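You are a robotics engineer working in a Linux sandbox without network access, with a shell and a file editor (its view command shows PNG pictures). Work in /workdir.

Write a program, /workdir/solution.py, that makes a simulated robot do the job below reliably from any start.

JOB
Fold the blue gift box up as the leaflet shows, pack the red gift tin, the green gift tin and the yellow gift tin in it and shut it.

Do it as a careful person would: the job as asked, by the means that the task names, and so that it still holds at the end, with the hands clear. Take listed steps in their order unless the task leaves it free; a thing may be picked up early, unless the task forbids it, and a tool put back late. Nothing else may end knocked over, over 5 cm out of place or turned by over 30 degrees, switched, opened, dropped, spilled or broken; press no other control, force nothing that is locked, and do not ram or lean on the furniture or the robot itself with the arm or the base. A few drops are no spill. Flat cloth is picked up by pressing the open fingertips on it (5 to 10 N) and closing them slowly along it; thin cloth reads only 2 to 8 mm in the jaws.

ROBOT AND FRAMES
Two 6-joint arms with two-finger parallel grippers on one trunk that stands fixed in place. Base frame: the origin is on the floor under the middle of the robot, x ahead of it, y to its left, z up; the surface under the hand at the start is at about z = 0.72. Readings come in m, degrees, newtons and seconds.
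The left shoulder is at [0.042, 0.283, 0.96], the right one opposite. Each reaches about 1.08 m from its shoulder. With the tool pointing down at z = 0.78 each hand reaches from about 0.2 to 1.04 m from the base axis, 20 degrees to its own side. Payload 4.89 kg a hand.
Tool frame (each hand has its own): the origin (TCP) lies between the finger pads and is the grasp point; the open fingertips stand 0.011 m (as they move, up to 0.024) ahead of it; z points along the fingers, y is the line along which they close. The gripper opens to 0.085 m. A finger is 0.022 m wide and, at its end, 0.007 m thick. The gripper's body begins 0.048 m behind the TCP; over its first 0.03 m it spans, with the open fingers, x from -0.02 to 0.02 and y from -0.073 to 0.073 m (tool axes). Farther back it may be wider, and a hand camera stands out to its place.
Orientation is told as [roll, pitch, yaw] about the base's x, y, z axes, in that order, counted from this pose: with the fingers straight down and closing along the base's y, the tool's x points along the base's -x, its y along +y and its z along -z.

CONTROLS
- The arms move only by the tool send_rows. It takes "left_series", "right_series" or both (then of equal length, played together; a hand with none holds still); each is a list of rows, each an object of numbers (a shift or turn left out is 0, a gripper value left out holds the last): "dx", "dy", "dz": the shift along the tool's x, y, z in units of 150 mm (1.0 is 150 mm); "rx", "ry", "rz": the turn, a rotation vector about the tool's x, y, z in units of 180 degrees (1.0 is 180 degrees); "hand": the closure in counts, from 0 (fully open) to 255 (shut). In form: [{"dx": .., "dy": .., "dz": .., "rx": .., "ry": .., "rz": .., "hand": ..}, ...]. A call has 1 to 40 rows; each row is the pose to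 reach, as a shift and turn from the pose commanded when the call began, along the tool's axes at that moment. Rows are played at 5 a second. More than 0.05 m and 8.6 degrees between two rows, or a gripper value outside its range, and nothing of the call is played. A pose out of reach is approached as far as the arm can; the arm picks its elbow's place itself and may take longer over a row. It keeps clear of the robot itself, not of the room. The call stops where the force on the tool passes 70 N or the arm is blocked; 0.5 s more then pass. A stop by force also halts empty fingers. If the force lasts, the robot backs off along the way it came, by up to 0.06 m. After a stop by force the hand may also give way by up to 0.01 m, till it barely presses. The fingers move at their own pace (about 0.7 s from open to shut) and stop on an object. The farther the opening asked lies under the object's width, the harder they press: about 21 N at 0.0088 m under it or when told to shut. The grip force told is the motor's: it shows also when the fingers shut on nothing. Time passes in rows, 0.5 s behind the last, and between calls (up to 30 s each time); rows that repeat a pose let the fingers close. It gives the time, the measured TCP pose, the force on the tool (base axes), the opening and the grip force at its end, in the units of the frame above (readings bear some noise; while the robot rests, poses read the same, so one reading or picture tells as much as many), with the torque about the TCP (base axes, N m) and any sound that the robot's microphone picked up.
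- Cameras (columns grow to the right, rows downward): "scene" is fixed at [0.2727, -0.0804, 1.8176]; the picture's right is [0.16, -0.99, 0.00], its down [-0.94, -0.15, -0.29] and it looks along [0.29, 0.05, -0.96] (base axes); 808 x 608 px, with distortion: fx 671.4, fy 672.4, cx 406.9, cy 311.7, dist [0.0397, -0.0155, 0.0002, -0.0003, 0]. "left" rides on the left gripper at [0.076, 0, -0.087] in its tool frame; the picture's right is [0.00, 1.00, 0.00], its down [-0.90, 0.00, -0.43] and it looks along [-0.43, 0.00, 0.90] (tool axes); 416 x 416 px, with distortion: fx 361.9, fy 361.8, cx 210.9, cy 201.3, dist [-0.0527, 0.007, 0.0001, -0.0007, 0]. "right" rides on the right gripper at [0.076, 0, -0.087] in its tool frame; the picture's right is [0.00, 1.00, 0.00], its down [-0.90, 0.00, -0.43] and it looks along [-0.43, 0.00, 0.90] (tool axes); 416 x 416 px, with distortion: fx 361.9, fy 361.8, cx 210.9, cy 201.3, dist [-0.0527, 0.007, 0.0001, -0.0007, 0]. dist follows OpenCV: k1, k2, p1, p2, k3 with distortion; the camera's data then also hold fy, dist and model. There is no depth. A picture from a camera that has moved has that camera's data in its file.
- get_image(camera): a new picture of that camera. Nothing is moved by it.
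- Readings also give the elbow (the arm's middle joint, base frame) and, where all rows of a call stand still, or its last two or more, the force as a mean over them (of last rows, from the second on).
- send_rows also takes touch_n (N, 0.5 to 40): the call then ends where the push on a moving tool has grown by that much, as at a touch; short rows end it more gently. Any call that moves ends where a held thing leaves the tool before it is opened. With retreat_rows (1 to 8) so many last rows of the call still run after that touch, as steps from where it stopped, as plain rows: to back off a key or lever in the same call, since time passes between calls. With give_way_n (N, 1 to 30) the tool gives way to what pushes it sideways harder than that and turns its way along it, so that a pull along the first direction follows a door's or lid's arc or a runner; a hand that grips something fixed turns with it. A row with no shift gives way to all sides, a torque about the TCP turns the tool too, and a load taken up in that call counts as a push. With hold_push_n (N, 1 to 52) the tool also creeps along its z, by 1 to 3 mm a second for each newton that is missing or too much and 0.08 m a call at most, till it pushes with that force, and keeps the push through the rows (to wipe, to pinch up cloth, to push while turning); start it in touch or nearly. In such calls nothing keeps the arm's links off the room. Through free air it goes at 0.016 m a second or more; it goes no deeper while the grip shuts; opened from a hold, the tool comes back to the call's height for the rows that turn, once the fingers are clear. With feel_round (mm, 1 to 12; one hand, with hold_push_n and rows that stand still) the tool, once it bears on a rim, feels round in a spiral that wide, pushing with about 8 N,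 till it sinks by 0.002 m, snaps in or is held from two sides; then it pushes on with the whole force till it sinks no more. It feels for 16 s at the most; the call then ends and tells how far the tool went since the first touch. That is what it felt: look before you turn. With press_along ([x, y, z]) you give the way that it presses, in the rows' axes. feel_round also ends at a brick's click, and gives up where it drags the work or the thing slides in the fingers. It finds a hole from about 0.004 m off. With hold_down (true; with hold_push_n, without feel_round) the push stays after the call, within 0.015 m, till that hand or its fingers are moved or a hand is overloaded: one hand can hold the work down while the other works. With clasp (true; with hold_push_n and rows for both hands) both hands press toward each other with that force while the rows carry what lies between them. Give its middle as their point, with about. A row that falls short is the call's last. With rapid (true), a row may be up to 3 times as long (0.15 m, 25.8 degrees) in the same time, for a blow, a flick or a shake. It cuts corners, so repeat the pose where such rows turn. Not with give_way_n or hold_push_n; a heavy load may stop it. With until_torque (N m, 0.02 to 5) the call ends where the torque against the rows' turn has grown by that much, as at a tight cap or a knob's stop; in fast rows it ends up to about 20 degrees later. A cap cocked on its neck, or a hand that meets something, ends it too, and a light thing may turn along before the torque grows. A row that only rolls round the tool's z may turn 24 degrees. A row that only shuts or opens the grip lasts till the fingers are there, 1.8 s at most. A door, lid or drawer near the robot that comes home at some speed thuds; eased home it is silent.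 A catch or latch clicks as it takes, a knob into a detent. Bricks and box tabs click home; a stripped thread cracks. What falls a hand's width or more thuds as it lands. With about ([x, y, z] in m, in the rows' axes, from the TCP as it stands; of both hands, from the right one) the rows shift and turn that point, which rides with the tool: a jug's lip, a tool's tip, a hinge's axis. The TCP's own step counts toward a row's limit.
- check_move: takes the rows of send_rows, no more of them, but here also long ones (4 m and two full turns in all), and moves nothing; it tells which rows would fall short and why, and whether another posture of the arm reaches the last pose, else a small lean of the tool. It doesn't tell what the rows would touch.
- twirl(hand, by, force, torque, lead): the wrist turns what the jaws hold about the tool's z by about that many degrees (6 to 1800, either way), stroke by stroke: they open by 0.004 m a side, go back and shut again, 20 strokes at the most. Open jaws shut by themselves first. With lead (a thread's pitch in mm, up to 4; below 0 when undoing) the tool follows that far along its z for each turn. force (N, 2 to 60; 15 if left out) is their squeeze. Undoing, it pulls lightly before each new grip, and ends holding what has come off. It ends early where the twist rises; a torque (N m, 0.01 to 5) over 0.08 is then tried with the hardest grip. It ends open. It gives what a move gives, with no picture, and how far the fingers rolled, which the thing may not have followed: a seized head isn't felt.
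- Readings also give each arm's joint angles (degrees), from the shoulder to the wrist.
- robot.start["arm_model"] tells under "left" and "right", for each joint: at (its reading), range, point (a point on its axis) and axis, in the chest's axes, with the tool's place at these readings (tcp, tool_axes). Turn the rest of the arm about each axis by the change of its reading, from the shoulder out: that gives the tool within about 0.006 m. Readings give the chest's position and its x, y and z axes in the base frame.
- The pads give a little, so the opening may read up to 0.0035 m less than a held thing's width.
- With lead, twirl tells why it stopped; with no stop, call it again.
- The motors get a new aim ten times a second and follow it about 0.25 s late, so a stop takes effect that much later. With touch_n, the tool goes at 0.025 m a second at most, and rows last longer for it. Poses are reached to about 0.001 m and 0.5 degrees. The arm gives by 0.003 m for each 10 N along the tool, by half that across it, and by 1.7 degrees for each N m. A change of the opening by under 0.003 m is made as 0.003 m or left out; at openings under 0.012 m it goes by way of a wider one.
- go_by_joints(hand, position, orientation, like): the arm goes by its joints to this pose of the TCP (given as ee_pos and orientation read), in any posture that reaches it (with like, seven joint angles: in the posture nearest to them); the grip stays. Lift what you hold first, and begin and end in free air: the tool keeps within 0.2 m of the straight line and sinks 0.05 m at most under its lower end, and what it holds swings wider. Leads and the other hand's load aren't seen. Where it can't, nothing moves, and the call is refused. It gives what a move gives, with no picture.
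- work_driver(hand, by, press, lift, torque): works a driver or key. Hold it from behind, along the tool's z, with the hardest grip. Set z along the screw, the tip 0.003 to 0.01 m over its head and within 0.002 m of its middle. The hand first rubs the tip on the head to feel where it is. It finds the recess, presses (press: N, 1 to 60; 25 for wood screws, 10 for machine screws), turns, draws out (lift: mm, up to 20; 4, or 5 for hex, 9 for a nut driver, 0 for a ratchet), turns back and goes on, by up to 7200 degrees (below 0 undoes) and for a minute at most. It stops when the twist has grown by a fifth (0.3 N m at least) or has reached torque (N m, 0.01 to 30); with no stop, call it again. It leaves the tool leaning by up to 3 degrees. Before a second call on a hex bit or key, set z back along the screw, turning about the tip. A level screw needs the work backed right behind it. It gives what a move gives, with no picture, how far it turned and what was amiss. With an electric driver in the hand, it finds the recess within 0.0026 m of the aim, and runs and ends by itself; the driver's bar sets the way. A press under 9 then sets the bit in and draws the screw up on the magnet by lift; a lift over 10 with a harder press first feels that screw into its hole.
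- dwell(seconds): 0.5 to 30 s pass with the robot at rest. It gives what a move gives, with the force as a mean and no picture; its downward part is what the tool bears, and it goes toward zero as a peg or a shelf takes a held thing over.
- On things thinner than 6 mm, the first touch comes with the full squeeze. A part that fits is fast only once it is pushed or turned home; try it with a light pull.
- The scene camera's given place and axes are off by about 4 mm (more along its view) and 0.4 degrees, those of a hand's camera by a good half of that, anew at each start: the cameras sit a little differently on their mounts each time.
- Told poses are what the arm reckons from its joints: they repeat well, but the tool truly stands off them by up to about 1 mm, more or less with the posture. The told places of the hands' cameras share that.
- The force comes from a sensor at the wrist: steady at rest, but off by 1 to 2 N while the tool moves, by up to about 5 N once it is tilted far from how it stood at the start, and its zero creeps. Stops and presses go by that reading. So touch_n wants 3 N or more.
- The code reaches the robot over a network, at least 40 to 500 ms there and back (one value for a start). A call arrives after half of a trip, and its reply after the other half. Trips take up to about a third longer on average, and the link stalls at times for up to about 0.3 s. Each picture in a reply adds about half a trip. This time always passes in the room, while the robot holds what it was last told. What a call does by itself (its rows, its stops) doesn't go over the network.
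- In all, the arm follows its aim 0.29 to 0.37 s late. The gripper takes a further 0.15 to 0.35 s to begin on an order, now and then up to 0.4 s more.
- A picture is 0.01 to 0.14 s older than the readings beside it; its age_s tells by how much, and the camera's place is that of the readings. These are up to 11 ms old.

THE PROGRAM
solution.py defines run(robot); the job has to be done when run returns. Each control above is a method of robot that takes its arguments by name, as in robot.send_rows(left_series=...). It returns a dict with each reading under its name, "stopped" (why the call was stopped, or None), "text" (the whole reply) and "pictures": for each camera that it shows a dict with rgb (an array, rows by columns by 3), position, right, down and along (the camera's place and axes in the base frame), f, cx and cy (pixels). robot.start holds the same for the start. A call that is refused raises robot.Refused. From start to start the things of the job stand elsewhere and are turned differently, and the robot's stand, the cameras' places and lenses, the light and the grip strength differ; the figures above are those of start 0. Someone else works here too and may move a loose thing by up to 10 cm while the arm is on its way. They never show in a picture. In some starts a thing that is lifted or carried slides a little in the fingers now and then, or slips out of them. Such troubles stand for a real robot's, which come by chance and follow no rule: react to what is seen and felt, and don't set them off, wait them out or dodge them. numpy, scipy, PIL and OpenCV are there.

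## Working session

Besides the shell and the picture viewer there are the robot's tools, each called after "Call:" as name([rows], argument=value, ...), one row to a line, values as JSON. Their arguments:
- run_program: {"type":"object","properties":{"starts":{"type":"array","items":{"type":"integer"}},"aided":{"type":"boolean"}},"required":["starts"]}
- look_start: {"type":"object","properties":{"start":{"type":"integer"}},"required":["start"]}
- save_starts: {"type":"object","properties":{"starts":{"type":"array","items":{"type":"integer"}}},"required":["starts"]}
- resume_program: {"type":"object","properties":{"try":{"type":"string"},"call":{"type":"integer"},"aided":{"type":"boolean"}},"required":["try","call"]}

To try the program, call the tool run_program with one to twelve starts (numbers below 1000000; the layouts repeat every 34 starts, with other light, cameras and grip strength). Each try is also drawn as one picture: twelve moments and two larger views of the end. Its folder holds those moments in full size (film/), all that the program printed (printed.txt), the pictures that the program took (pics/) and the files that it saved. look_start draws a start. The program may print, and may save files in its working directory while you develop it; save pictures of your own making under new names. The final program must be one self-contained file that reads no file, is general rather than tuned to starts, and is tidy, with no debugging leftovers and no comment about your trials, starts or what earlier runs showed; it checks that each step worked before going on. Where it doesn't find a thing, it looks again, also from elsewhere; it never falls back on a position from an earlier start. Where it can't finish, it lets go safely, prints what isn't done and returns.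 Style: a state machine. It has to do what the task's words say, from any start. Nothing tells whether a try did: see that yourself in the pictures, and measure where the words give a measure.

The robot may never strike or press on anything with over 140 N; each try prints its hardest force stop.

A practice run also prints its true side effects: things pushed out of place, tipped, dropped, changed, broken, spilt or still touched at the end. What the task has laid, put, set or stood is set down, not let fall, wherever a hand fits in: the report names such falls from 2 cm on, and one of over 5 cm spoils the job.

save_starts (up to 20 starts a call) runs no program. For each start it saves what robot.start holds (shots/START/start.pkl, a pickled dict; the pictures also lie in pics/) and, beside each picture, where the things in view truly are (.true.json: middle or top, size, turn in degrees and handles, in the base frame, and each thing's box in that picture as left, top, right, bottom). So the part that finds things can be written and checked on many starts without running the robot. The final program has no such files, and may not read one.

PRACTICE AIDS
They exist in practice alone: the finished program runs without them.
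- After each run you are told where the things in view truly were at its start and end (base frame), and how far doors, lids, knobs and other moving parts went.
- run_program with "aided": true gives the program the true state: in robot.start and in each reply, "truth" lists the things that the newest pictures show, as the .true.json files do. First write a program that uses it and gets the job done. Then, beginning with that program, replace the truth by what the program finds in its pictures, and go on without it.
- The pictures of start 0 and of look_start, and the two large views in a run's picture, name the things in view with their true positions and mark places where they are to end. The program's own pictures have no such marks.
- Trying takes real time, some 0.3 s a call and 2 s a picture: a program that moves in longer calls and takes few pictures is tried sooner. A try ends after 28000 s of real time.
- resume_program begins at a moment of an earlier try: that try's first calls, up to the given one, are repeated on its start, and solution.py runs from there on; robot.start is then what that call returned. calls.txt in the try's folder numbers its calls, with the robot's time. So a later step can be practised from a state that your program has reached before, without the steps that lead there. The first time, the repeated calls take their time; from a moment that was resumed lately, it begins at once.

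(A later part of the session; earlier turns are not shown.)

```bash
cd /workdir/dev; cat p4_eyes.py
```

```text
# ---------------------------------------------------------------- seeing
# What is known of the box is a dict: "x", "y" (mm) and "turn" of its frame, the angle of each crease by its
# panel's name, and under (camera, 0 to 5) the small error of each camera's mount (mm, degrees).

CAMERAS = ("scene", "left", "right")
MOUNT_SPREAD = {(camera, index): size * (1.0 if camera == "scene" else 0.55)
                for camera in CAMERAS for index, size in enumerate((3, 3, 5, 0.35, 0.35, 0.35))}
POSE_SPREAD = {"x": 30, "y": 30, "turn": 10}
# First and last hue, and the saturation that all of a tin's patch has and that its core has.
TIN_COLOURS = {"red": (335, 378, 0.2, 0.35), "green": (66, 180, 0.11, 0.22), "yellow": (33, 62, 0.4, 0.5)}


def frame_of(known):
    return Frame(known["x"] / 1000, known["y"] / 1000, known["turn"])


class Picture:
    """A camera's picture, with its colours scaled so that the table is white."""

    def __init__(self, camera, data):
        self.camera, self.data = camera, data
        rgb = cv2.GaussianBlur(np.float32(data["rgb"]), (0, 0), 0.6)
        dimmest = rgb.min(2)
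        self.rgb = rgb / np.median(rgb[dimmest > 0.8 * np.percentile(dimmest, 92)], axis=0)
        red, _, blue = cv2.split(self.rgb)
        self.pale = (red - 0.6 * blue) / 0.4            # 1 on the table and on cut edges, below 0 on blue card
        self.hue, self.saturation, self.value = cv2.split(cv2.cvtColor(self.rgb, cv2.COLOR_RGB2HSV))
        self.blue = (red < 0.65 * blue) & (red < 0.5) & (blue > 0.12)
        self.bare = (self.saturation < 0.17) & (self.value > 0.55)

    def pose(self, known):
        mount = np.array([known.get((self.camera, index), 0.0) for index in range(6)])
        axes = np.array([self.data[name] for name in ("right", "down", "along")], float)
        return 1000 * np.array(self.data["position"]) + mount[:3] @ axes, cv2.Rodrigues(np.radians(mount[3:]))[0] @ axes

    def project(self, known, points):
        """Pixels of points in the base frame (mm)."""
        eye, axes = self.pose(known)
        x, y, depth = np.moveaxis((points - eye) @ axes.T, -1, 0)
        x, y = x / np.maximum(depth, 1), y / np.maximum(depth, 1)
        k1, k2, p1, p2, k3 = self.data.get("dist", [0] * 5)
        r2 = np.minimum(x * x + y * y, 1.5)
        radial = 1 + r2 * (k1 + r2 * (k2 + r2 * k3))
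        x, y = x * radial + 2 * p1 * x * y + p2 * (r2 + 2 * x * x), y * radial + p1 * (r2 + 2 * y * y) + 2 * p2 * x * y
        return np.stack([self.data["f"] * x + self.data["cx"], self.data.get("fy", self.data["f"]) * y + self.data["cy"]], -1)

    def on_level(self, known, pixels, height=0.0):
        """Roughly where the lines of sight through pixels meet a level above the table (mm)."""
        eye, axes = self.pose(known)
        rays = (np.asarray(pixels) - (self.data["cx"], self.data["cy"])) / self.data["f"] @ axes[:2] + axes[2]
        return eye[:2] + rays[..., :2] * (1000 * TABLE + height - eye[2]) / np.minimum(rays[..., 2:], -1e-3)

    def sample(self, layer, pixels, outside=np.nan):
        pixels = np.float32(pixels)
        return cv2.remap(np.float32(layer), pixels[..., 0], pixels[..., 1], cv2.INTER_LINEAR, borderValue=outside)

    def from_above(self, known, layer, points, outside=np.nan):
        """A layer's values at a grid of points (m) on the table."""
        points = np.pad(points, ((0, 0), (0, 0), (0, 1)), constant_values=TABLE)
        return self.sample(layer, self.project(known, points * 1000), outside)

    def edges(self, known, chosen):
        """Of the chosen outline points, those in view at which the blue has to end: their indices, their places on
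        the card's near face when flat, their pixels and the outward direction in the picture."""
        turns, shifts = BLANK.folded(frame_of(known), known)
        eye, index = self.pose(known)[0], np.flatnonzero(chosen)
        facing = np.sign(np.einsum("pi,pi->p", turns[..., 2], eye - shifts))
        flat = BLANK.points[index] + np.outer(facing[BLANK.owners[index]], UPRIGHT * CARD / 2)
        normal = BLANK.normals[index]
        point, beyond, along = (BLANK.placed(turns, shifts, index, flat + step)
                                for step in (0, 4 * normal, np.cross(normal, UPRIGHT)))
        pixel = self.project(known, point)
        outward = (self.project(known, along) - pixel) @ [[0, 1], [-1, 0]]
        outward *= np.sign(np.sum(outward * (self.project(known, beyond) - pixel), 1))[:, None]
        outward /= np.linalg.norm(outward, axis=1, keepdims=True) + 1e-9
        seen = ((BLANK.first_hit(turns, shifts, eye, point) < 3)
                & (BLANK.cut[index] | np.isinf(BLANK.first_hit(turns, shifts, eye, beyond)))
                & np.all((pixel > 3) & (pixel < np.array(self.pale.shape[::-1]) - 4), 1))
        return index[seen], flat[seen], pixel[seen], outward[seen]

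    def find_edges(self, pixel, outward, reach):
        """Looks along each direction for where the blue ends: how far off that is (pixels), and how clearly."""
        if not len(pixel):
            return np.zeros(0), np.zeros(0)
        steps = np.arange(-reach - 1.5, reach + 1.75, 0.5)
        pale = np.minimum(self.sample(self.pale, pixel[:, None] + steps[:, None] * outward[:, None]), 1.0)
        rise = np.nan_to_num((pale[:, 4:] - pale[:, :-4]) * (np.minimum(pale[:, :-4], np.roll(pale, 1, 1)[:, :-4]) < 0.15))
        steps = steps[2:-2]
        best = np.argmax(rise * np.exp(-0.5 * (steps / (0.8 * reach)) ** 2), 1)
        weight = np.maximum(rise, 0) ** 2 * (np.abs(steps - steps[best, None]) <= 1) + 1e-12
        return weight @ steps / weight.sum(1), np.clip(rise[np.arange(len(best)), best] / 0.25 - 0.6, 0, 1)


def fit_box(pictures, known, spread, reaches=(9, 6, 4, 2.5, 2)):
    """Fits the figures named in spread to the edges in the pictures."""
    names, sigma = list(spread), np.array(list(spread.values()), float)
    prior = np.array([0.0 if name in MOUNT_SPREAD else known.get(name, 0.0) for name in names])
    values = np.array([known.get(name, 0.0) for name in names], float)

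    def misfit(trial):
        trial = {**known, **dict(zip(names, trial))}
        placing = BLANK.folded(frame_of(trial), trial)
        return np.concatenate([np.sum((picture.project(trial, BLANK.placed(*placing, index, flat)) - pixel) * outward, 1)
                               for picture, (index, flat, pixel, outward) in zip(pictures, edges)])

    for reach in reaches:
        edges = [picture.edges(known, BLANK.owners >= 0) for picture in pictures]
        off, clear = np.concatenate([picture.find_edges(*edge[2:], reach) for picture, edge in zip(pictures, edges)], 1)
        slopes = np.transpose([misfit(values + step) / 0.05 for step in 0.05 * np.eye(len(names))])
        change = np.zeros(len(names))
        for scale in (reach, reach / 2, reach / 4, reach / 4):
            weighted = slopes.T * clear / (1 + ((slopes @ change - off) / scale) ** 2) ** 2
            change = np.linalg.solve(weighted @ slopes + np.diag(sigma ** -2), weighted @ off + (prior - values) / sigma ** 2)
        values += change
        known = {**known, **dict(zip(names, values))}
    return known


def support(pictures, known, panels=None, reach=1.5):
    """How many outline points of these panels show as edges, and how many are in view."""
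    chosen = np.isin(BLANK.owners, [index for index, name in enumerate(BLANK.panels) if name in (panels or BLANK.panels)])
    off, clear = np.concatenate([picture.find_edges(*picture.edges(known, chosen)[2:], reach) for picture in pictures], 1)
    return np.sum(clear / (1 + (off / reach) ** 2)), len(clear)


def search_box(pictures, known, table, shift, turn):
    """Poses, within that far of the known one, at which the card covers much blue and little table."""
    inside = BLANK.points - 10 * BLANK.normals
    index = np.flatnonzero(BLANK.label_at(inside) == BLANK.owners)[::6]
    card = BLANK.placed(*BLANK.folded(Frame(0, 0, 0), known), index, inside[index])
    layers = []
    for picture in pictures:
        pixels = np.moveaxis(np.indices(picture.blue.shape)[::-1], 0, -1)
        u, v = np.moveaxis(table.local(picture.on_level(known, pixels) / 1000), -1, 0)
        layers.append(cv2.GaussianBlur(np.float32(picture.blue & (v > 0) & (abs(u) < 500)) - picture.bare, (0, 0), 2))

    def best_by_angle(middle, shift, shift_step, turn, turn_step):
        xs, ys = (sweep(middle[name] - shift, middle[name] + shift, shift_step) for name in "xy")
        places = np.array([(x, y, 0) for x in xs for y in ys])
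        found = []
        for angle in sweep(middle["turn"] - turn, middle["turn"] + turn, turn_step):
            points = places[:, None] + turn_of(angle, 0, 0).apply(card)
            score = sum(picture.sample(layer, picture.project(known, points), 0).sum(1) for picture, layer in zip(pictures, layers))
            found.append((score.max(), dict(zip(POSE_SPREAD, (*places[score.argmax(), :2], wrap(angle))))))
        return [pose for _, pose in sorted(found, key=lambda pair: -pair[0])]

    poses = []
    for pose in best_by_angle(known, shift, 14, turn, 6):
        if len(poses) < 4 and all(abs(wrap(pose["turn"] - other["turn"])) > 20 for other in poses):
            poses.append(best_by_angle(pose, 20, 5, 8, 2)[0])
    return [{**known, **pose} for pose in poses]


def scan_crease(pictures, known, name, first, last, reach):
    """The angle of a crease at which the panels that it carries show the most edges."""
    carried = [name]
    for other, panel in BLANK.panels.items():
        carried += [other] * (panel.parent in carried)
    angles = sweep(first, last, 2 if "flap" in carried[1:] else 4)
    return angles[np.argmax([support(pictures, {**known, name: angle}, carried, reach)[0] for angle in angles])]


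def find_edge(picture, known, table, reach):
    """The frame on the table's near edge, sought within reach (mm) of the given one; None if it is not in view."""
    vs = np.arange(-reach, reach + 1.0)
    grid = np.stack(np.meshgrid(np.arange(-480, 480.0, 6), vs), -1)
    most, found = 6, None
    for turn in table.turn + np.arange(-3, 3.1, 0.5):
        turned = Frame(*table.origin, turn)
        pale = np.clip(picture.from_above(known, picture.pale, turned.world(grid)), 0.3, 0.9)
        rise = np.nansum(np.maximum(pale[4:] - pale[:-4], 0), 1)
        if rise.max() > most:
            peak = (rise > 0.85 * rise.max()) & (abs(np.arange(len(rise)) - np.argmax(rise)) < 4)
            most, found = rise.max(), Frame(*turned.world((0, vs[2:-2][peak].mean())), turn)
    return found


def tin_outline():
    half_u, half_v = TIN_WIDTH / 2 - TIN_CORNER, TIN_LENGTH / 2 - TIN_CORNER
    corners = [arc((u * half_u, v * half_v), TIN_CORNER, first, first + 90)
               for (u, v), first in zip([(1, 1), (-1, 1), (-1, -1), (1, -1)], (0, 90, 180, 270))]
    return np.array([(u, v, z) for corner in corners for u, v in corner for z in (0, TIN_HEIGHT)])


def tin_patches(picture, colour):
    """The pixels of the largest patches of a tin's colour, with their glare and their gold rim."""
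    def hued(first, last, saturation):
        return np.uint8(((picture.hue - first) % 360 < last - first) & (picture.saturation > saturation)
                        & (picture.saturation * picture.value > 0.04))

    first, last, faint, strong = TIN_COLOURS[colour]
    own = hued(first, last, faint)
    if colour == "yellow":
        own = cv2.morphologyEx(own, cv2.MORPH_OPEN, np.ones((3, 3)))
    labels = cv2.connectedComponents(cv2.morphologyEx(own, cv2.MORPH_CLOSE, np.ones((5, 5))))[1]
    for label, count in collections.Counter(labels[hued(first, last, strong) * labels > 0]).most_common(3):
        patch = np.uint8(labels == label)
        rim = 1 + 2 * round(math.sqrt(patch.sum()) / 28 + 0.3)
        if count > 40 and patch.sum() > 120:
            yield np.argwhere(patch | cv2.dilate(patch, np.ones((rim, rim))) & hued(-25, 185, 0.2))[:, ::-1]


def fit_tin(picture, known, pixels):
    """The frame of the flat-lying tin that these pixels show, with v along it, and how badly its outline fits (mm)."""
    ways = np.array([(cos(angle), sin(angle)) for angle in range(0, 360, 10)]).T
    extents, outline = (pixels @ ways).max(0), tin_outline()
    middle = picture.on_level(known, pixels.mean(0), TIN_HEIGHT)
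    scale = np.linalg.norm([*middle, 1000 * TABLE] - picture.pose(known)[0]) / picture.data["f"]

    def misfit(pose):
        points = Frame(pose[0] / 1000, pose[1] / 1000, pose[2]).world(outline) * 1000
        excess = ((picture.project(known, points) @ ways).max(0) - extents) * scale
        return excess - np.clip(np.median(excess), 0, 3)            # the rim may be missing from the patch

    fit = min((optimize.least_squares(misfit, (*middle, turn), loss="soft_l1") for turn in (0, 60, 120)),
              key=lambda fit: fit.cost)
    return Frame(*fit.x[:2] / 1000, wrap(fit.x[2], 180)), float(np.sqrt(np.mean(fit.fun ** 2)))
```

```bash
cd /workdir/dev; cat p5_job.py
```

```text
# ---------------------------------------------------------------- the job

FOLDING_V, PACKING_V = 24, 90           # how far the base's middle lies from the table's edge (mm)
PLACES = {"red": -45, "green": 45, "yellow": 0}
EARS = {(side, toward): f"{HAND[side]} {wall} ear" for side in HAND for toward, wall in ((-1, "front"), (1, "back"))}
WIDEST_TURN = 54                        # how far the line between the sliding hands may be turned
MOST_VISITS = 9


class Job:
    """A state machine: each state does one step, checks it and returns the state that is to follow."""

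    def __init__(self, robot):
        self.robot, self.arms = robot, Arms(robot)
        self.moves = Moves(self.arms)
        self.known = dict.fromkeys(BLANK.panels, 0.0)
        self.pictures = [Picture(camera, robot.start["pictures"][camera]) for camera in CAMERAS]
        self.tins, self.packed, self.locked = {}, [], []
        self.calibrated, self.taken_from, self.after_slide = False, None, None

    def run(self):
        state, visits = self.survey, collections.Counter()
        while state:
            visits[state] += 1
            try:
                if visits[state] > MOST_VISITS:
                    self.back_off()
                    print("Not done:", self.left_to_do())
                    return
                following = state()
                if state == self.slide != following:
                    visits[state] = 0
                state = following
            except (Setback, self.robot.Refused) as trouble:
                print(f"{state.__name__}: {trouble}")
                self.back_off()
        print("Done: the box is folded, packed and shut.")

    def left_to_do(self):
        steps = ["folding the box"] * (len(self.locked) < 2)
        return ", ".join(steps + [f"packing the {colour} tin" for colour in PLACES if colour not in self.packed] + ["shutting the lid"])

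    def back_off(self):
        """Draws both hands back along their fingers; a held tin goes back to where it was taken from."""
        arms, moves = self.arms, self.moves
        for side in HAND:
            try:
                arms.resume(side)
                if self.taken_from and self.taken_from[0] == side and abs(arms.opening(side) - TIN_WIDTH) < 4:
                    place = self.taken_from[1]
                    arms.move(side, arms.like(side, z=80), moves.over_tin(place, 80, pace=25), moves.over_tin(place, 25))
                    moves.set_down(side, place)
                way = arms.like(side, opening=min(arms.opening(side) + 12, WIDEST))
                if way[2] < TABLE + CLEAR / 1000:
                    drawn = way.copy()
                    drawn[:3] -= 0.12 * tool_pose(way)[1][:, 2]
                    arms.move(side, *[way] * 4, drawn)
                    arms.move(side, arms.like(side, z=CLEAR + 20, pace=FAST))
            except (Setback, self.robot.Refused) as trouble:
                print(f"backing off: {trouble}")
        self.taken_from, self.pictures = None, None

    # ---- looking

    def look(self, pose=None, cameras=CAMERAS):
        if pose:
            self.arms.go({side: [pose(side)] * 2 for side in HAND})
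            for side in HAND:
                self.arms.resume(side)
        self.pictures = [Picture(camera, self.robot.get_image(camera=camera)["pictures"][camera]) for camera in cameras]
        return self.pictures

    def viewpoints(self):
        """Ever other poses from which to look for a thing."""
        return [lambda side, view=view: self.moves.overlook(side, *view)
                for view in ((330, 20, 0), (430, 60, 30), (220, 170, 0), (330, 250, 100))]

    def believe(self, known):
        self.known, self.moves.box = known, frame_of(known)

    def follow(self, expected=None, ranges=None):
        """Looks at the box and updates its pose and its creases; those in ranges may lie anywhere in them."""
        known = {**self.known, **(expected or {})}
        spread = {**POSE_SPREAD, **{name: 4 for name in list(BLANK.panels)[1:]}}
        for side in self.locked:
            spread.update({name: 0.7 for name in BLANK.panels if name.startswith(HAND[side]) and "wing" not in name})
        if not self.calibrated:
            spread = {**POSE_SPREAD, **MOUNT_SPREAD}

        def settle(trial):
            for scan_reach, reaches in ((4, (7, 4, 3)), (2, (3, 2, 2))):
                for name, (first, last) in (ranges or {}).items():
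                    trial = {**trial, name: scan_crease(pictures, trial, name, first, last, scan_reach)}
                trial = fit_box(pictures, trial, spread, reaches)
            return trial

        for pose in (self.moves.watch, *self.viewpoints()[:2]):
            pictures = self.look(pose)
            elsewhere = search_box(pictures, known, self.moves.table, 130, 42)[:2]
            trials = [known] + [trial for trial in elsewhere
                                if max(abs(wrap(trial[name] - known[name])) for name in POSE_SPREAD) > 7]
            best = max(map(settle, trials), key=lambda trial: support(pictures, trial)[0])
            found, in_view = support(pictures, best)
            if found > max(100, 0.3 * in_view):
                return self.believe(best)
        raise Setback("the box is not to be seen")

    def sight_tin(self, colour, worst=2.5):
        """A tin's frame from the newest picture that shows it best; None where none shows it well."""
        fits = [fit_tin(picture, self.known, patch) for picture in self.pictures for patch in tin_patches(picture, colour)]
        frame, misfit = min(fits, key=lambda fit: fit[1], default=(None, math.inf))
        return frame if misfit < worst else None

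    def find_tin(self, colour):
        for pose in [None] * bool(self.pictures) + self.viewpoints():
            if pose:
                self.look(pose)
            if tin := self.sight_tin(colour):
                return tin
        raise Setback(f"the {colour} tin is not to be seen")

    # ---- getting the blank ready

    def survey(self):
        """Finds the table's edge and the blank."""
        moves = self.moves
        moves.table = moves.table or find_edge(self.look(cameras=["scene"])[0], {}, Frame(0.55, 0, 0), 220)
        if not moves.table:
            self.arms.go({side: [Frame(0.5, 0, 0).side(side).at(450, 0, 330, pace=FAST)] for side in HAND})
            return self.survey
        middle = dict(zip(POSE_SPREAD, (*moves.table.world((0, 200)) * 1000, 0)))
        for pose in self.viewpoints():
            pictures = self.look(pose)
            fits = [fit_box(pictures, trial, {**POSE_SPREAD, **MOUNT_SPREAD}, (12, 9, 6, 4, 2.5, 2))
                    for trial in search_box(pictures, {**self.known, **middle}, moves.table, 300, 180)]
            best = max(fits, key=lambda trial: support(pictures, trial)[0])
            found, in_view = support(pictures, best)
            if found > max(200, 0.45 * in_view):
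                self.believe(best)
                self.measure_edge(pictures)
                return self.clear_tins
        raise Setback("the blank is not to be seen")

    def measure_edge(self, pictures):
        """The table's front face can only make its edge seem nearer, so the farther sightings count."""
        table = self.moves.table
        found = [edge for picture in pictures if (edge := find_edge(picture, self.known, table, 25))]
        if found:
            v = np.percentile([table.local(edge.origin)[1] for edge in found], 70)
            self.moves.table = Frame(*table.world((0, v)), np.median([edge.turn for edge in found]))

    def slide_path(self, goal_v):
        """The frames through which the box goes to its place. It turns near the edge, and only while it slides."""
        table, box = self.moves.table, self.moves.box
        pivot = self.pivot()
        (u, v), turn = table.local(box.world((0, pivot))), wrap(box.turn - table.turn)
        turning_v = max(goal_v + pivot + 40, 130 * (abs(turn) > 30))
        corners = np.array([(u, v, turn), (u / 2, turning_v, turn * (abs(turn) > 15)), (0, turning_v, 0),
                            (0, goal_v + pivot, 0)])
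        frames = [Frame(*box.origin, table.turn + turn)]
        for first, last in zip(corners, corners[1:]):
            for u, v, turn in np.linspace(first, last, math.ceil(np.abs((last - first) / (30, 30, 7)).max()) + 1)[1:]:
                frames.append(Frame(*Frame(*table.world((u, v)), table.turn + turn).world((0, -pivot)), table.turn + turn))
        return frames

    def pivot(self):
        """The v of the point about which the box is turned."""
        return 45 if self.known["back"] < 20 else 3

    def room_for_tins(self):
        """Points on the table, and for each how far a tin there would stay from the box's way and the hands' work."""
        grid = np.stack(np.meshgrid(np.arange(-650, 651.0, 5), np.arange(0, 501.0, 5)), -1)
        points = self.moves.table.world(grid)
        taken = (abs(grid[..., 0]) < 225) & (grid[..., 1] < 330)
        for frame in self.slide_path(FOLDING_V):
            taken |= BLANK.label_at(frame.local(points)) >= 0
        return points, 5 * cv2.distanceTransform(np.uint8(~taken), cv2.DIST_L2, 5) - 70

    def parking_place(self, colour, points, room):
        """The nearest place on bare table that is clear of the box's way and of the other tins."""
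        tin = self.tins[colour]
        bare = np.any([picture.from_above(self.known, picture.bare, points, 0) > 0.5 for picture in self.pictures], 0)
        for other in self.tins.values():
            bare |= np.linalg.norm(points - other.origin, axis=-1) < 0.085
        bare |= BLANK.label_at(self.moves.box.local(points)) >= 0
        bare = cv2.morphologyEx(np.uint8(bare), cv2.MORPH_CLOSE, np.ones((3, 3)))
        margin = 5 * cv2.distanceTransform(np.pad(bare, 1), cv2.DIST_L2, 5)[1:-1, 1:-1]
        apart = np.min([np.linalg.norm(points - other.origin, axis=-1) for name, other in self.tins.items() if name != colour], 0)
        u, v = np.moveaxis(self.moves.table.local(points), -1, 0)
        lack = [20 - room, 75 - margin, 140 - 1000 * apart, v - 320, abs(u) - 500]
        cost = 1000 * np.linalg.norm(points - tin.origin, axis=-1) + 20 * np.maximum(lack, 0).sum(0)
        cost[u * self.moves.table.local(tin.origin)[0] < 0] = np.inf
        return Frame(*points.reshape(-1, 2)[cost.argmin()], tin.turn)

    def clear_tins(self):
        """Moves one tin at a time out of the blank's way."""
        self.tins = {colour: self.find_tin(colour) for colour in PLACES if colour not in self.packed}
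        points, room = self.room_for_tins()
        for colour, tin in self.tins.items():
            if room.flat[np.linalg.norm(points - tin.origin, axis=-1).argmin()] < 0:
                place = self.parking_place(colour, points, room)
                side = self.pick(colour)
                place.turn = self.tins[colour].turn
                self.arms.move(side, self.moves.over_tin(place, CARRY, pace=25), self.moves.over_tin(place, 20), carrying=True)
                self.moves.set_down(side, place)
                self.taken_from = None
                self.look(self.viewpoints()[0])
                return self.clear_tins
        self.after_slide = FOLDING_V, self.calibrate
        return self.slide

    def in_place(self, goal_v, slack=5):
        table, box = self.moves.table, self.moves.box
        u, v = table.local(box.origin)
        return abs(u) < 5 * slack and abs(v - goal_v) < slack and abs(wrap(box.turn - table.turn)) < slack / 2

    def slide(self):
        """Slides the box to its place at the table's edge."""
        goal_v, following = self.after_slide
        if not self.pictures:
            self.follow()
        frames, pivot = self.slide_path(goal_v), self.pivot()
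        turn = frames[0].turn - self.moves.table.turn
        skew = 90 * round(turn / 90)
        frames = [frame for frame in frames if abs(frame.turn - self.moves.table.turn - skew) <= WIDEST_TURN]
        pressed = [Frame(*frame.world((0, pivot)), frame.turn - skew) for frame in frames]
        on_table = [(self.moves.table.local(frame.origin)[1] - 12) / (abs(sin(frame.turn)) + 0.01) for frame in pressed]
        self.moves.slide(pressed, max(50, min(140 if pivot > 20 else 55, *on_table)))
        self.believe({**self.known, **dict(zip(POSE_SPREAD, (*frames[-1].origin * 1000, frames[-1].turn)))})
        self.follow()
        return following if self.in_place(goal_v) else self.slide

    def ready(self, goal_v, state, slack=7):
        """Whether the box lies where a state needs it; if not, the slide that mends it leads back to that state."""
        if not self.pictures:
            self.follow()
        self.after_slide = goal_v, state
        return self.in_place(goal_v, slack)

    def calibrate(self):
        """Fits the cameras' mounts to views of the flat blank from three sides."""
        pictures = self.pictures or self.look(self.moves.watch)
        for u, v, spin in ((210, 80, 85), (160, 190, 160)):
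            pictures = pictures + self.look(lambda side: self.moves.box.side(side).at(u, v, 240, spin, pace=FAST), HAND.values())
        self.believe(fit_box(pictures, self.known, {**POSE_SPREAD, **MOUNT_SPREAD}, (5, 3, 2, 2)))
        self.measure_edge(pictures[3:])
        self.calibrated = True
        self.follow()
        return self.raise_back

    # ---- folding

    def raise_back(self):
        if not self.ready(FOLDING_V, self.raise_back):
            return self.slide
        if self.known["back"] < 30:
            self.moves.raise_back()
            self.follow({"back": 46}, {"back": (0, 70)})
            return self.raise_back
        return self.fold_back

    def fold_back(self):
        if not self.ready(FOLDING_V, self.fold_back):
            return self.slide
        self.moves.fold_back()
        self.follow({"back": 80}, {"back": (0, 100)})
        return self.fold_front if self.known["back"] > 68 else self.raise_back

    def fold_front(self):
        if not self.ready(FOLDING_V, self.fold_front):
            return self.slide
        self.moves.fold_front()
        self.follow({"front": 80}, {"front": (0, 100)})
        return self.fold_ears if self.known["front"] > 64 else self.fold_front

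    def fold_ears(self):
        if not self.ready(FOLDING_V, self.fold_ears):
            return self.slide
        due = [ear for ear, name in EARS.items() if self.known[name] < 55]
        if not due:
            return self.fold_side
        for side in sorted({side for side, _ in due}):
            self.moves.hold(-side)
            for toward in (-1, 1):
                if (side, toward) in due:
                    self.moves.fold_ear(side, toward, self.known["back" if toward > 0 else "front"])
            self.arms.move(side, self.moves.watch(side))
            self.moves.let_go(-side)
        self.follow({EARS[ear]: 77 for ear in due}, {"back": (56, 96), **{EARS[ear]: (0, 110) for ear in due}})
        return self.fold_ears

    def fold_side(self):
        """Rolls one double wall over its ears till its tabs click."""
        if not self.ready(FOLDING_V, self.fold_side):
            return self.slide
        moves, side = self.moves, LEFT if self.locked else RIGHT
        outer, top, inner = (f"{HAND[side]} {part}" for part in ("outer", "top", "inner"))
        moves.hold(-side)
        if self.known[inner] < 35:
            moves.crease_side(side)
        moves.raise_side(side)
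        if not self.locked:
            self.arms.move(-side, self.arms.like(-side, z=100))
            moves.press_ears(-side)
        moves.roll_side(side)
        if not self.locked:
            self.arms.move(-side, self.arms.like(-side, z=100))
            moves.hold(-side)
        clicked = moves.lock_side(side)
        moves.leave_wall(side)
        moves.let_go(-side)
        square = {name: 90 for name in (outer, top, inner, EARS[side, -1], EARS[side, 1])}
        if not clicked:
            self.follow({outer: 50, top: 35, inner: 70}, {outer: (0, 90), inner: (0, 100)})
            return self.fold_side
        self.locked.append(side)
        self.follow({**square, "front": 88, "back": 88})
        return self.pack if len(self.locked) == 2 else self.fold_side

    # ---- packing

    def pick(self, colour):
        """Takes a tin with the hand on its side, after a last look from close by."""
        tin = self.tins[colour]
        side = RIGHT if self.moves.table.local(tin.origin)[0] > 0 else LEFT
        self.arms.move(side, self.moves.over_tin(tin, 230, 74, FAST))
        for _ in range(4):
            self.arms.move(side, *[self.moves.over_tin(tin, 110, 74, FAST)] * 2)
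            self.look(cameras=[HAND[side]])
            aimed, tin = tin, self.sight_tin(colour)
            if not tin:
                break
            tin.turn = aimed.turn + wrap(tin.turn - aimed.turn, 180)
            if np.linalg.norm(tin.origin - aimed.origin) < 0.015:
                self.tins[colour], self.taken_from = tin, (side, tin)
                self.moves.take_tin(side, tin)
                self.look(cameras=[HAND[side]])
                return side
        raise Setback(f"the {colour} tin is no longer where it was")

    def lies_in_box(self, colour):
        tin = self.sight_tin(colour, 4)
        if tin:
            u, v = self.moves.box.local(tin.origin)
            return abs(u) < 80 and -7 < v < 14 and abs(wrap(tin.turn - self.moves.box.turn, 180)) < 10

    def pack(self):
        """Lays the next tin in the box; the last one goes between the others."""
        if not self.ready(PACKING_V, self.pack, 12):
            return self.slide
        moves, colour = self.moves, list(PLACES)[len(self.packed)]
        self.tins[colour] = self.find_tin(colour)
        if len(self.packed) == 2:
            moves.spread(RIGHT)
            self.arms.move(RIGHT, moves.watch(RIGHT))
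        side = self.pick(colour)
        place = Frame(*moves.box.world((PLACES[colour], 4)), moves.box.turn)
        moves.carry_to_box(side, place)
        self.look(cameras=[HAND[side]])
        moves.set_down(side, place, CARD)
        self.taken_from = None
        self.follow()
        if self.lies_in_box(colour):
            self.packed.append(colour)
        return self.fold_wings if len(self.packed) == len(PLACES) else self.pack

    # ---- shutting

    def lid_angle(self):
        """How far the lid stands from shut."""
        return 180 - self.known["back"] - self.known["lid"]

    def fold_wings(self):
        if not self.ready(PACKING_V, self.fold_wings, 25):
            return self.slide
        due = [side for side in (RIGHT, LEFT) if self.known[f"{HAND[side]} wing"] < 82]
        if not due:
            return self.fold_flap
        for side in due:
            self.moves.pinch_lid(-side, self.lid_angle())
            self.moves.fold_wing(side, 180 - self.lid_angle())
            self.arms.move(side, self.moves.watch(side))
            self.moves.release_lid(-side)
        wings = [f"{HAND[side]} wing" for side in due]
        self.follow(dict.fromkeys(wings, 90), dict.fromkeys(wings, (0, 130)))
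        return self.fold_wings

    def fold_flap(self):
        if not self.ready(PACKING_V, self.fold_flap, 25):
            return self.slide
        self.moves.pinch_lid(RIGHT, self.lid_angle())
        self.moves.fold_flap(self.lid_angle())
        self.follow({"lid": -35, "flap": 75}, {"lid": (-70, 20), "flap": (0, 110)})
        return self.shut if self.known["flap"] > 58 else self.fold_flap

    def shut(self):
        if not self.ready(PACKING_V, self.shut, 25):
            return self.slide
        self.moves.shut_lid()
        self.moves.press_lid()
        self.follow({"lid": 90, "flap": 90, "back": 90}, {"lid": (-40, 92)})
        return None if self.lid_angle() < 3 else self.shut


def run(robot):
    Job(robot).run()
```

```bash
cd /workdir/dev; cat x2.py; cat vlib.py; cat t8.py; cat x3.py; ls ../runs | tail -30
```

```text
# ======== development harness
import pickle as _pickle, time as _time
_KEY = {"front wall": "front", "back wall": "back", "lid": "lid", "tuck flap": "flap"}
for _s in ("left", "right"):
    _KEY.update({f"{_s} front ear": f"{_s} front ear", f"{_s} back ear": f"{_s} back ear", f"{_s} lid wing": f"{_s} wing",
                 f"{_s} outer wall": f"{_s} outer", f"{_s} wall top": f"{_s} top", f"{_s} inner wall": f"{_s} inner"})
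_print = print
def print(*a):
    with open('log.txt', 'a') as f: _print(*a, file=f)
def _ab(n): return n if " " not in n else "".join(w[0] for w in n.split())
class _End(Exception): pass
class _Spy:
    def __init__(s, robot):
        s._r, s.start, s.Refused, s.T, s.calls, s.t, s.most = robot, robot.start, robot.Refused, {}, 0, 0, 0
        s.take(robot.start)
    def take(s, rep):
        t = rep.get("truth") or []
        s.T.update({x["name"]: x for x in (t["things"] if isinstance(t, dict) else t)})
    def __getattr__(s, name):
        def call(**kw):
            rep = getattr(s._r, name)(**kw); s.calls += 1; s.t = rep.get("time", s.t)
            if name == "get_image": s.take(rep)
            else:
                s.most = max(s.most, *(np.linalg.norm(rep.get(h + "_force", 0)) for h in ("left", "right")))
                odd = [l for l in rep["text"].splitlines() if re.search("short|thud|click|slip|reach|clear of|crack|sound", l)]
                if rep["stopped"] or odd: print(f"    #{s.calls} t={s.t:.0f} stop={rep['stopped']} {[l[:200] for l in odd]}")
            if s.t > TIME_LIMIT: raise _End("time")
            return rep
        return call
    def box(s):
        b = s.T.get("blue gift box")
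        k = {_KEY[n[14:]]: t["now"] for n, t in s.T.items() if n[14:] in _KEY and "now" in t}
        return {**k, "x": b["centre"][0] * 1000, "y": b["centre"][1] * 1000, "turn": wrap(b["yaw"] + 90)} if b else k
    def tin(s, c):
        t = s.T.get(c + " gift tin")
        return t and (t["centre"], t["yaw"], t.get("tilt"))
_LOG = []
def _pack(pictures):
    return [(p.camera, {**{k: v for k, v in p.data.items() if k != "rgb"}, "png": cv2.imencode(".png", p.data["rgb"])[1]}) for p in pictures]
_Job = Job
class Job(_Job):
    def __getattribute__(s, name):
        return object.__getattribute__(s, name)
    def look(s, pose=None, cameras=CAMERAS):
        s.robot.T = {}
        pictures = super().look(pose, cameras)
        s.entry = dict(call=s.robot.calls, t=s.robot.t, known=dict(s.known), truth=s.robot.T, pictures=_pack(pictures), state=s.now,
                       table=s.moves.table and (*s.moves.table.origin, s.moves.table.turn), args=getattr(s, "args", None), locked=list(s.locked), packed=list(s.packed),
                       ways={k: v.copy() for k, v in s.arms.way.items()}, reply={k: v for k, v in s.arms.reply.items() if k.startswith(("left_", "right_"))})
        with open(f"look_{len(_LOG):03d}.pkl", "wb") as f: _pickle.dump(s.entry, f)
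        _LOG.append(0)
        if s.taken_from:
            side = s.taken_from[0]; way = s.arms.way[side]; hand = Frame(*way[:2], way[3])
            for c in PLACES:
                t = s.robot.tin(c)
                if t and np.linalg.norm(way[:2] - t[0][:2]) < 0.04:
                    print(f"  L{len(_LOG) - 1} held {c}", hand.local(t[0]).round(1), f"dz {(t[0][2] - way[2]) * 1000:.1f} yaw {wrap(t[1] - way[3], 180):.0f} tilt {t[2]} w {s.arms.opening(side):.1f}")
        return pictures
    def compare(s, tag, t0):
        true = s.robot.box(); err = {k: wrap(s.known[k] - v) for k, v in true.items()}
        bad = {k: e for k, e in err.items() if abs(e) > (2.5 if k in "xy" else 1 if k == "turn" else 8)}
        old = getattr(s, "old", {}); s.old = {**old, **true}
        if true:
            found, in_view = support(s.pictures, s.known)
            print(f"  L{len(_LOG) - 1} {tag} {_time.process_time() - t0:.0f}s sup {found:.0f}/{in_view} err", *[f"{err.get(k, 99):.1f}" for k in POSE_SPREAD], "|",
                  *[f"{_ab(k)}={v:.0f}" for k, v in true.items() if abs(v - old.get(k, 0)) > 2.5], *(["| MISS"] + [f"{_ab(k)}{e:+.0f}" for k, e in bad.items()] if bad else []))
        if CORRECT and any(abs(e) > (6 if k in "xy" else 3 if k == "turn" else 12) for k, e in err.items()):
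            s.believe({**s.known, **true})
    def follow(s, *args):
        t0 = _time.process_time(); s.args = args
        try: super().follow(*args)
        finally: s.args = None
        s.compare("follow", t0)
    def survey(s):
        t0 = _time.process_time(); state = super().survey()
        if s.moves.box: s.compare("survey", t0); print("  table", s.moves.table.origin.round(4), round(s.moves.table.turn, 1))
        return state
    def sight_tin(s, colour, *args):
        tin = super().sight_tin(colour, *args); true = s.robot.tin(colour)
        print(f"  L{len(_LOG) - 1} {colour}", true, "err", tin and true and (((tin.origin - true[0][:2]) * 1000).round(1).tolist(), round(float(wrap(tin.turn - true[1], 180)), 1)))
        return tin
    def run(s):
        s.now = "survey"
        for name in STATES:
            def wrapper(f=getattr(s, name), name=name):
                s.now = name
                if name == STOP_AT: raise _End(name)
                print(f"> {name} #{s.robot.calls} t={s.robot.t:.0f} F={s.robot.most:.0f}"); s.robot.most = 0
                return f()
            wrapper.__name__ = name; setattr(s, name, wrapper)
        try: super().run()
        except _End as e: print("END", e, s.robot.t)
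        print("cpu", round(_time.process_time())); _print(s.now, s.packed)
def run(robot):
    Job(_Spy(robot)).run()
STATES = "survey clear_tins slide calibrate raise_back fold_back fold_front fold_ears fold_side pack fold_wings fold_flap shut".split()
from cam import *
import sys, time, glob, os
exec("".join(open("/workdir/dev/"+f).read() for f in ("p1_motion.py","p2_model.py","p3_fold.py","p4_eyes.py","p5_job.py")))
KEY = {"front wall": "front", "back wall": "back", "lid": "lid", "tuck flap": "flap"}
for _s in ("left", "right"):
    KEY.update({f"{_s} front ear": f"{_s} front ear", f"{_s} back ear": f"{_s} back ear", f"{_s} lid wing": f"{_s} wing", f"{_s} outer wall": f"{_s} outer", f"{_s} wall top": f"{_s} top", f"{_s} inner wall": f"{_s} inner"})
def ab(n): return n if " " not in n else "".join(w[0] for w in n.split())
def rundir(r,s): return f"/workdir/runs/{r:03d}_start{s}"
def load(r,s,i):
    e=pickle.load(open(f"{rundir(r,s)}/look_{i:03d}.pkl","rb"))
    e["pics"]=[Picture(c,{**d,"rgb":cv2.imdecode(d["png"],1)}) for c,d in e["pictures"]]
    T=e["truth"]; k={KEY[n[14:]]:t["now"] for n,t in T.items() if n[14:] in KEY and "now" in t}; b=T.get("blue gift box")
    if b: k.update(x=b["centre"][0]*1000,y=b["centre"][1]*1000,turn=wrap(b["yaw"]+90))
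    e["true"]=k; return e
def after(r,s,i):
    f=f"{rundir(r,s)}/look_{i+1:03d}.pkl"
    return pickle.load(open(f,"rb"))["known"] if os.path.exists(f) else None
def show(k): return " ".join(f"{ab(n)}={v:.0f}" for n,v in k.items() if isinstance(n,str) and abs(v)>1.5)
def draw(p,known,scale=1.0,reach=1.5):
    im=cv2.resize(p.data["rgb"][...,::-1].copy(),None,fx=scale,fy=scale,interpolation=cv2.INTER_CUBIC)
    if known is None: return im
    i,f,px,o=p.edges(known,BLANK.owners>=0); off,cl=p.find_edges(px,o,reach)
    for q,c in zip(px,cl): cv2.circle(im,tuple(np.int32(((q+.5)*scale-.5)*8)),8,(0,255,0) if c>.5 else (0,0,255),-1,cv2.LINE_AA,3)
    return im
def crop(p,known,im,half=208):
    if p.camera!="scene": return im
    x,y=np.int32(p.project(known,np.array([known["x"]+30,known["y"],760.]))); return np.pad(im,((half,half),(half,half),(0,0)))[y:y+2*half,x:x+2*half]
def sheet(ims,cols,out="../v/a.png"):
    h=max(i.shape[0] for i in ims); w=max(i.shape[1] for i in ims); ims=[np.pad(i,((0,h-i.shape[0]),(0,w-i.shape[1]),(0,0))) for i in ims]; ims+=[ims[0]*0]*(-len(ims)%cols)
    cv2.imwrite(out,np.vstack([np.hstack(ims[i:i+cols]) for i in range(0,len(ims),cols)]))
"""Job logic in the stand-in, vision faked from truth. usage: t8.py start [stop_state]"""
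import sys, time, pickle, json
import sim, cam
exec("".join(open(f).read() for f in ("p1_motion.py","p2_model.py","p3_fold.py","p4_eyes.py","p5_job.py")))
KEY={"front":"fw","back":"bw","lid":"lid","flap":"tf"}
for s_,n_ in (("left","l"),("right","r")):
    KEY.update({f"{s_} front ear":n_+"fe",f"{s_} back ear":n_+"be",f"{s_} wing":n_+"lw",f"{s_} outer":n_+"ow",f"{s_} top":n_+"wt",f"{s_} inner":n_+"iw"})
st=int(sys.argv[1]); stop=sys.argv[2] if len(sys.argv)>2 else None
T=cam.truth(st); start=cam.start(st); realPicture=Picture
pics0=[Picture(c,start["pictures"][c]) for c in CAMERAS]
edge=find_edge(pics0[0],{},Frame(0.55,0,0),220); e=round(edge.origin[0]/0.05)*0.05
b=T["blue gift box"]; tins={c:(*T[c+" gift tin"]["centre"][:2],T[c+" gift tin"]["yaw"]) for c in PLACES}
print("edge",e,"box",b["centre"],b["yaw"]+90,tins)
S=sim.Sim(e,b["centre"][:2],b["yaw"],tins,mu=float(sys.argv[3]) if len(sys.argv)>3 else 0.37)
for h in ("left","right"):
    S.cmd[h]=(np.array(start[h+"_ee_pos"]),sim.DOWN.copy()); S.aim(h,*S.cmd[h])
S.advance(1.5); S.start=S.reply(); S.start["pictures"]=start["pictures"]
def true_known():
    t=S.truth()[0]; A=S.angles()
    return {"base":0.0,"x":t["centre"][0]*1000,"y":t["centre"][1]*1000,"turn":wrap(t["yaw"]+90),**{k:float(A[v]) for k,v in KEY.items()}}
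class J(Job):
    def look(self,pose=None,cameras=CAMERAS):
        if pose:
            self.arms.go({side:[pose(side)]*2 for side in HAND})
        self.pictures=pics0; return pics0
    def survey(self):
        self.moves.table=Frame(e,0,0); self.look(self.viewpoints()[0]); self.believe(true_known()); return self.clear_tins
    def follow(self,expected=None,ranges=None):
        self.look(self.moves.watch); self.believe(true_known()); S.report("follow")
    def sight_tin(self,colour,worst=2.5):
        t=next(t for t in S.truth() if t["name"].startswith(colour)); return Frame(*t["centre"][:2],wrap(t["yaw"],180))
    def calibrate(self):
        for u,v,spin in ((210,80,85),(160,190,160)):
            self.look(lambda side:self.moves.box.side(side).at(u,v,240,spin,pace=FAST))
        self.calibrated=True; self.follow(); return self.raise_back
job=J(S); state=job.survey; t0=time.time(); n=0
while state and n<30:
    n+=1
    if state.__name__==stop: break
    print(">>",state.__name__,f"{S.d.time:.0f}s")
    try: state=state()
    except (Setback,S.Refused) as t: print("   TROUBLE",t); S.report("trouble"); job.back_off()
    if S.touch: S.report("")
print("end",S.truth()[0],[(t["name"],np.round(job.moves.box.local(t["centre"]))) for t in S.truth()[-3:]],time.time()-t0)


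import sys
class DryArms(Arms):
    def __init__(s, robot):
        super().__init__(robot); s.home = dict(s.way); s.tag = ""; s.out = []
    def opening(s, side): return 54
    def go(s, paths, carrying=False, **options):
        f = sys._getframe(1); f = f.f_back if f.f_code.co_name == "move" else f
        for side, path in paths.items():
            track, now = [], s.way[side]
            for goal in path:
                track += list(np.linspace(now, goal, s.rows_between(now, goal) + 1)[1:]); now = goal
            for first in range(0, len(track), 35):
                part = track[first:first + 35]; high = part[0].copy(); high[2] = max(high[2], TABLE + 0.2)
                s.way[side] = s.home[side]
                rows = s.as_rows(side, list(np.linspace(s.home[side], high, 5)[1:]) + part)
                text = s.robot.check_move(**{HAND[side] + "_series": rows})["text"]
                bad = [(int(r), why, d, a) for r, why, d, a in re.findall(r"row (\d+): ([^;]*); short by ([\d.]+) m and ([\d.]+)", text)]
                if "short" in text and not bad: s.out.append(text[:300])
                bad = [b for b in bad if b[0] > 4]
                if bad:
                    r, why, d, a = max(bad, key=lambda b: float(b[2])); w = part[r - 5]
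                    s.out.append(f"{s.tag} {f.f_code.co_name} {HAND[side]} n={len(bad)} {why[-25:]} {d} {a} at {s.box.side(side).local(w[:2]).round()} z {(w[2] - TABLE) * 1000:.0f} {w[3:6].round()}")
                if not hasattr(s, "shown") and bad: s.shown = print(text[:700])
            s.way[side] = now
def run(robot):
    real = Arms(robot); real.go({side: [Frame(0.5, 0, 0).side(side).at(520, 0, 380, pace=FAST)] * 2 for side in HAND})
    arms = DryArms(robot); arms.home = dict(real.way); m = Moves(arms)
    for edge in EDGES:
        arms.tag = str(edge); m.table = Frame(edge, 0, 0); arms.box = m.box = Frame(edge + 0.019 if edge < 0.5 else edge + 0.03, 0, 0)
        arms.way = {side: m.watch(side) for side in HAND}
        TEST(m, arms)
    with open("log.txt", "w") as f: print(*arms.out, sep="\n", file=f)
def TEST(m, arms):
    m.slide([Frame(*m.table.world((0, 130)), 50), Frame(*m.table.world((0, 130)), -50), Frame(*m.table.world((0, 69)), 0)], 140)
    for u, v, spin in ((210, 80, 85), (160, 190, 160)): arms.go({side: [m.box.side(side).at(u, v, 240, spin, pace=FAST)] for side in HAND})
    arms.go({side: [m.watch(side)] for side in HAND})
    m.raise_back(); m.fold_back(); m.fold_front()
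    for side in HAND:
        m.hold(-side); m.fold_ear(side, -1, 77); m.fold_ear(side, 1, 77); arms.move(side, m.watch(side)); m.let_go(-side)
        m.crease_side(side); m.raise_side(side); m.press_ears(-side); m.roll_side(side); m.lock_side(side); m.leave_wall(side); m.let_go(-side)
    arms.box = m.box = Frame(m.table.origin[0] + 0.09, 0, 0)
    m.spread(RIGHT)
    for side in HAND:
        m.carry_to_box(side, m.box); m.set_down(side, m.box); m.pinch_lid(-side); m.fold_wing(side); arms.move(side, m.watch(side)); m.release_lid(-side)
    m.pinch_lid(RIGHT); m.fold_flap(); arms.move(RIGHT, m.watch(RIGHT)); m.shut_lid(); m.press_lid()
    for view in ((330, 20, 0), (430, 60, 30), (220, 170, 0), (330, 250, 100)): arms.go({side: [m.overlook(side, *view)] for side in HAND})
EDGES = (0.40, 0.45, 0.50, 0.60)
026_start31
027_start34
027_start36
027_start39
027_start51
027_start58
027_start66
028_start70
028_start73
028_start76
028_start80
028_start85
028_start92
028_start95
028_start99
029_start51
```

```bash
cd /workdir/runs; cut -c1-230 028_start76/log.txt | grep -v "^  L[0-9]* \(red\|green\|yellow\)"; echo ------; grep -A22 "^> fold_front" 028_start70/log.txt | cut -c1-200 | head -34
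```

```text
> survey #0 t=0 F=0
  L1 survey 4s sup 634/688 err 2.5 -0.4 -0.1 | x=688 y=62 turn=3
  table [0.553 0.   ] 0.0
> clear_tins #5 t=2 F=1
  L3 held red [ 0.1 -0.6] dz 1.0 yaw -0 tilt 0 w 54.1
> clear_tins #20 t=25 F=2
  L6 held green [-0.8 -0.3] dz 2.0 yaw -0 tilt 0 w 54.5
> clear_tins #35 t=46 F=3
> slide #35 t=46 F=0
  L8 follow 1s sup 475/731 err 2.5 0.1 -0.2 | x=578 y=2
> calibrate #41 t=60 F=2
  L11 follow 1s sup 476/728 err -0.4 -0.4 -0.3 |
> raise_back #51 t=74 F=2
    #55 t=92 stop=stopped in row 8 (right hand): the held thing left the tool; the commanded pose is now the measured one []
    #59 t=108 stop=stopped in row 5 (right hand): the held thing left the tool; the commanded pose is now the measured one []
  L12 follow 2s sup 435/722 err -0.3 -0.3 -0.5 | lw=9
> raise_back #64 t=113 F=25
> fold_back #64 t=113 F=0
  L13 follow 2s sup 372/706 err -0.4 -0.0 0.4 | lw=6 x=580
> fold_front #73 t=146 F=35
  L14 follow 1s sup 493/986 err -0.5 -0.0 -0.0 | lfe=-33 rfe=-33 | MISS lfe+33 rfe+33
> fold_ears #82 t=181 F=19
  L15 follow 2s sup 521/986 err 0.6 0.0 -0.1 | rfe=76 lfe=76 rbe=74 lbe=76 | MISS rfe+25
> fold_ears #100 t=250 F=20
> fold_side #100 t=250 F=0
    #115 t=311 stop=None ['heard: click, click']
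  L16 follow 1s sup 540/1128 err -0.2 -0.7 0.1 | rt=95 rfe=90 ro=90 ri=84 rbe=90 x=588
> fold_side #122 t=325 F=50
> slide #122 t=325 F=0
  L17 follow 1s sup 547/1125 err -0.7 -0.6 -0.1 | x=580
> fold_side #127 t=337 F=2
    #134 t=374 stop=stopped in row 11 (left hand): the held thing left the tool; the commanded pose is now the measured one []
    #139 t=388 stop=None ['heard: click, click']
  L18 follow 1s sup 502/1096 err 1.6 -0.2 0.1 | lt=95 lfe=90 lo=90 li=84
> pack #146 t=402 F=52
> slide #146 t=402 F=0
  L19 follow 1s sup 655/1151 err -0.8 -0.2 -0.1 | lbe=90 x=648
> pack #152 t=416 F=2
  L21 held red [-0.2  1.4] dz 3.0 yaw 0 tilt 0 w 54.1
  L22 held red [-0.2  1.8] dz 2.0 yaw 0 tilt 0 w 54.1
  L23 follow 1s sup 643/1139 err -1.0 -0.2 -0.1 | front=89
> pack #168 t=439 F=2
  L25 held green [-0.8  2.6] dz 4.0 yaw -1 tilt 0 w 54.5
  L26 held green [-0.2  3.1] dz 3.0 yaw -1 tilt 0 w 54.5
  L27 follow 1s sup 644/1140 err -0.8 -0.1 -0.1 |
> pack #184 t=465 F=2
  L29 held yellow [-0.5  0.8] dz 1.0 yaw -0 tilt 0 w 54.1
  L30 held yellow [-0.2  0.8] dz 2.0 yaw 0 tilt 0 w 54.1
  L31 follow 1s sup 652/1137 err -0.7 -0.1 -0.1 |
> fold_wings #202 t=501 F=3
  L32 follow 1s sup 682/1243 err -1.1 -0.6 0.1 | rw=89 lw=88 | MISS rw+16
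> fold_wings #216 t=546 F=4
> fold_flap #216 t=546 F=0
  L33 follow 2s sup 778/1288 err -0.1 -0.2 0.2 | flap=74 lid=-35 x=649
> shut #226 t=577 F=6
    #236 t=616 stop=stopped in row 6 (right hand): the held thing left the tool; the commanded pose is now the measured one []
  L34 follow 2s sup 506/1081 err -1.2 -0.3 0.1 | flap=59 lid=53 back=91 | MISS rw-8 flap+31 lid-19
> shut #241 t=620 F=23
    #247 t=644 stop=stopped in row 2 (right hand): the held thing left the tool; the commanded pose is now the measured one []
  L35 follow 2s sup 673/988 err -0.1 -0.2 -0.3 | lid=91 flap=88 | MISS lid-9
> shut #256 t=662 F=9
  L36 follow 2s sup 703/1095 err 99.0 99.0 99.0 | | MISS rw-9 lid-22 flap+12
Done: the box is folded, packed and shut.
cpu 33
------
> fold_front #74 t=170 F=32
    #76 t=184 stop=None ["left hand out of reach, approached as far as the arm can: row 32 (row 32: the arm would meet the robot's body; short by 0.01 m and 3.0 degrees)"]
  L14 follow 1s sup 511/841 err -0.1 0.1 -0.2 | rbe=-15 front=13 x=524 y=-28 turn=-33
> fold_front #83 t=203 F=39
> slide #83 t=203 F=0
  L15 follow 1s sup 525/788 err 0.0 -0.9 0.3 | rbe=-12 x=486 y=-12
> slide #89 t=219 F=13
  L16 follow 1s sup 524/785 err 0.3 -0.6 0.3 | y=-9
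> slide #95 t=236 F=13
  L17 follow 1s sup 517/780 err 0.0 -0.9 -0.3 |
> slide #101 t=252 F=14
  L18 follow 1s sup 525/784 err -0.4 -0.2 -0.2 | x=487
> slide #107 t=268 F=11
  L19 follow 1s sup 524/783 err -0.0 -0.8 -0.5 |
> slide #113 t=284 F=12
  L20 follow 1s sup 521/780 err -0.9 -0.5 -0.2 |
> slide #119 t=301 F=12
  L21 follow 1s sup 523/779 err -0.0 0.1 -0.2 |
> slide #125 t=317 F=12
  L22 follow 1s sup 521/774 err -0.1 -0.5 0.3 |
> slide #131 t=333 F=12
  L23 follow 1s sup 520/777 err -0.6 -0.9 -0.1 |
Not done: folding the box, packing the red tin, packing the green tin, packing the yellow tin, shutting the lid
cpu 24
```

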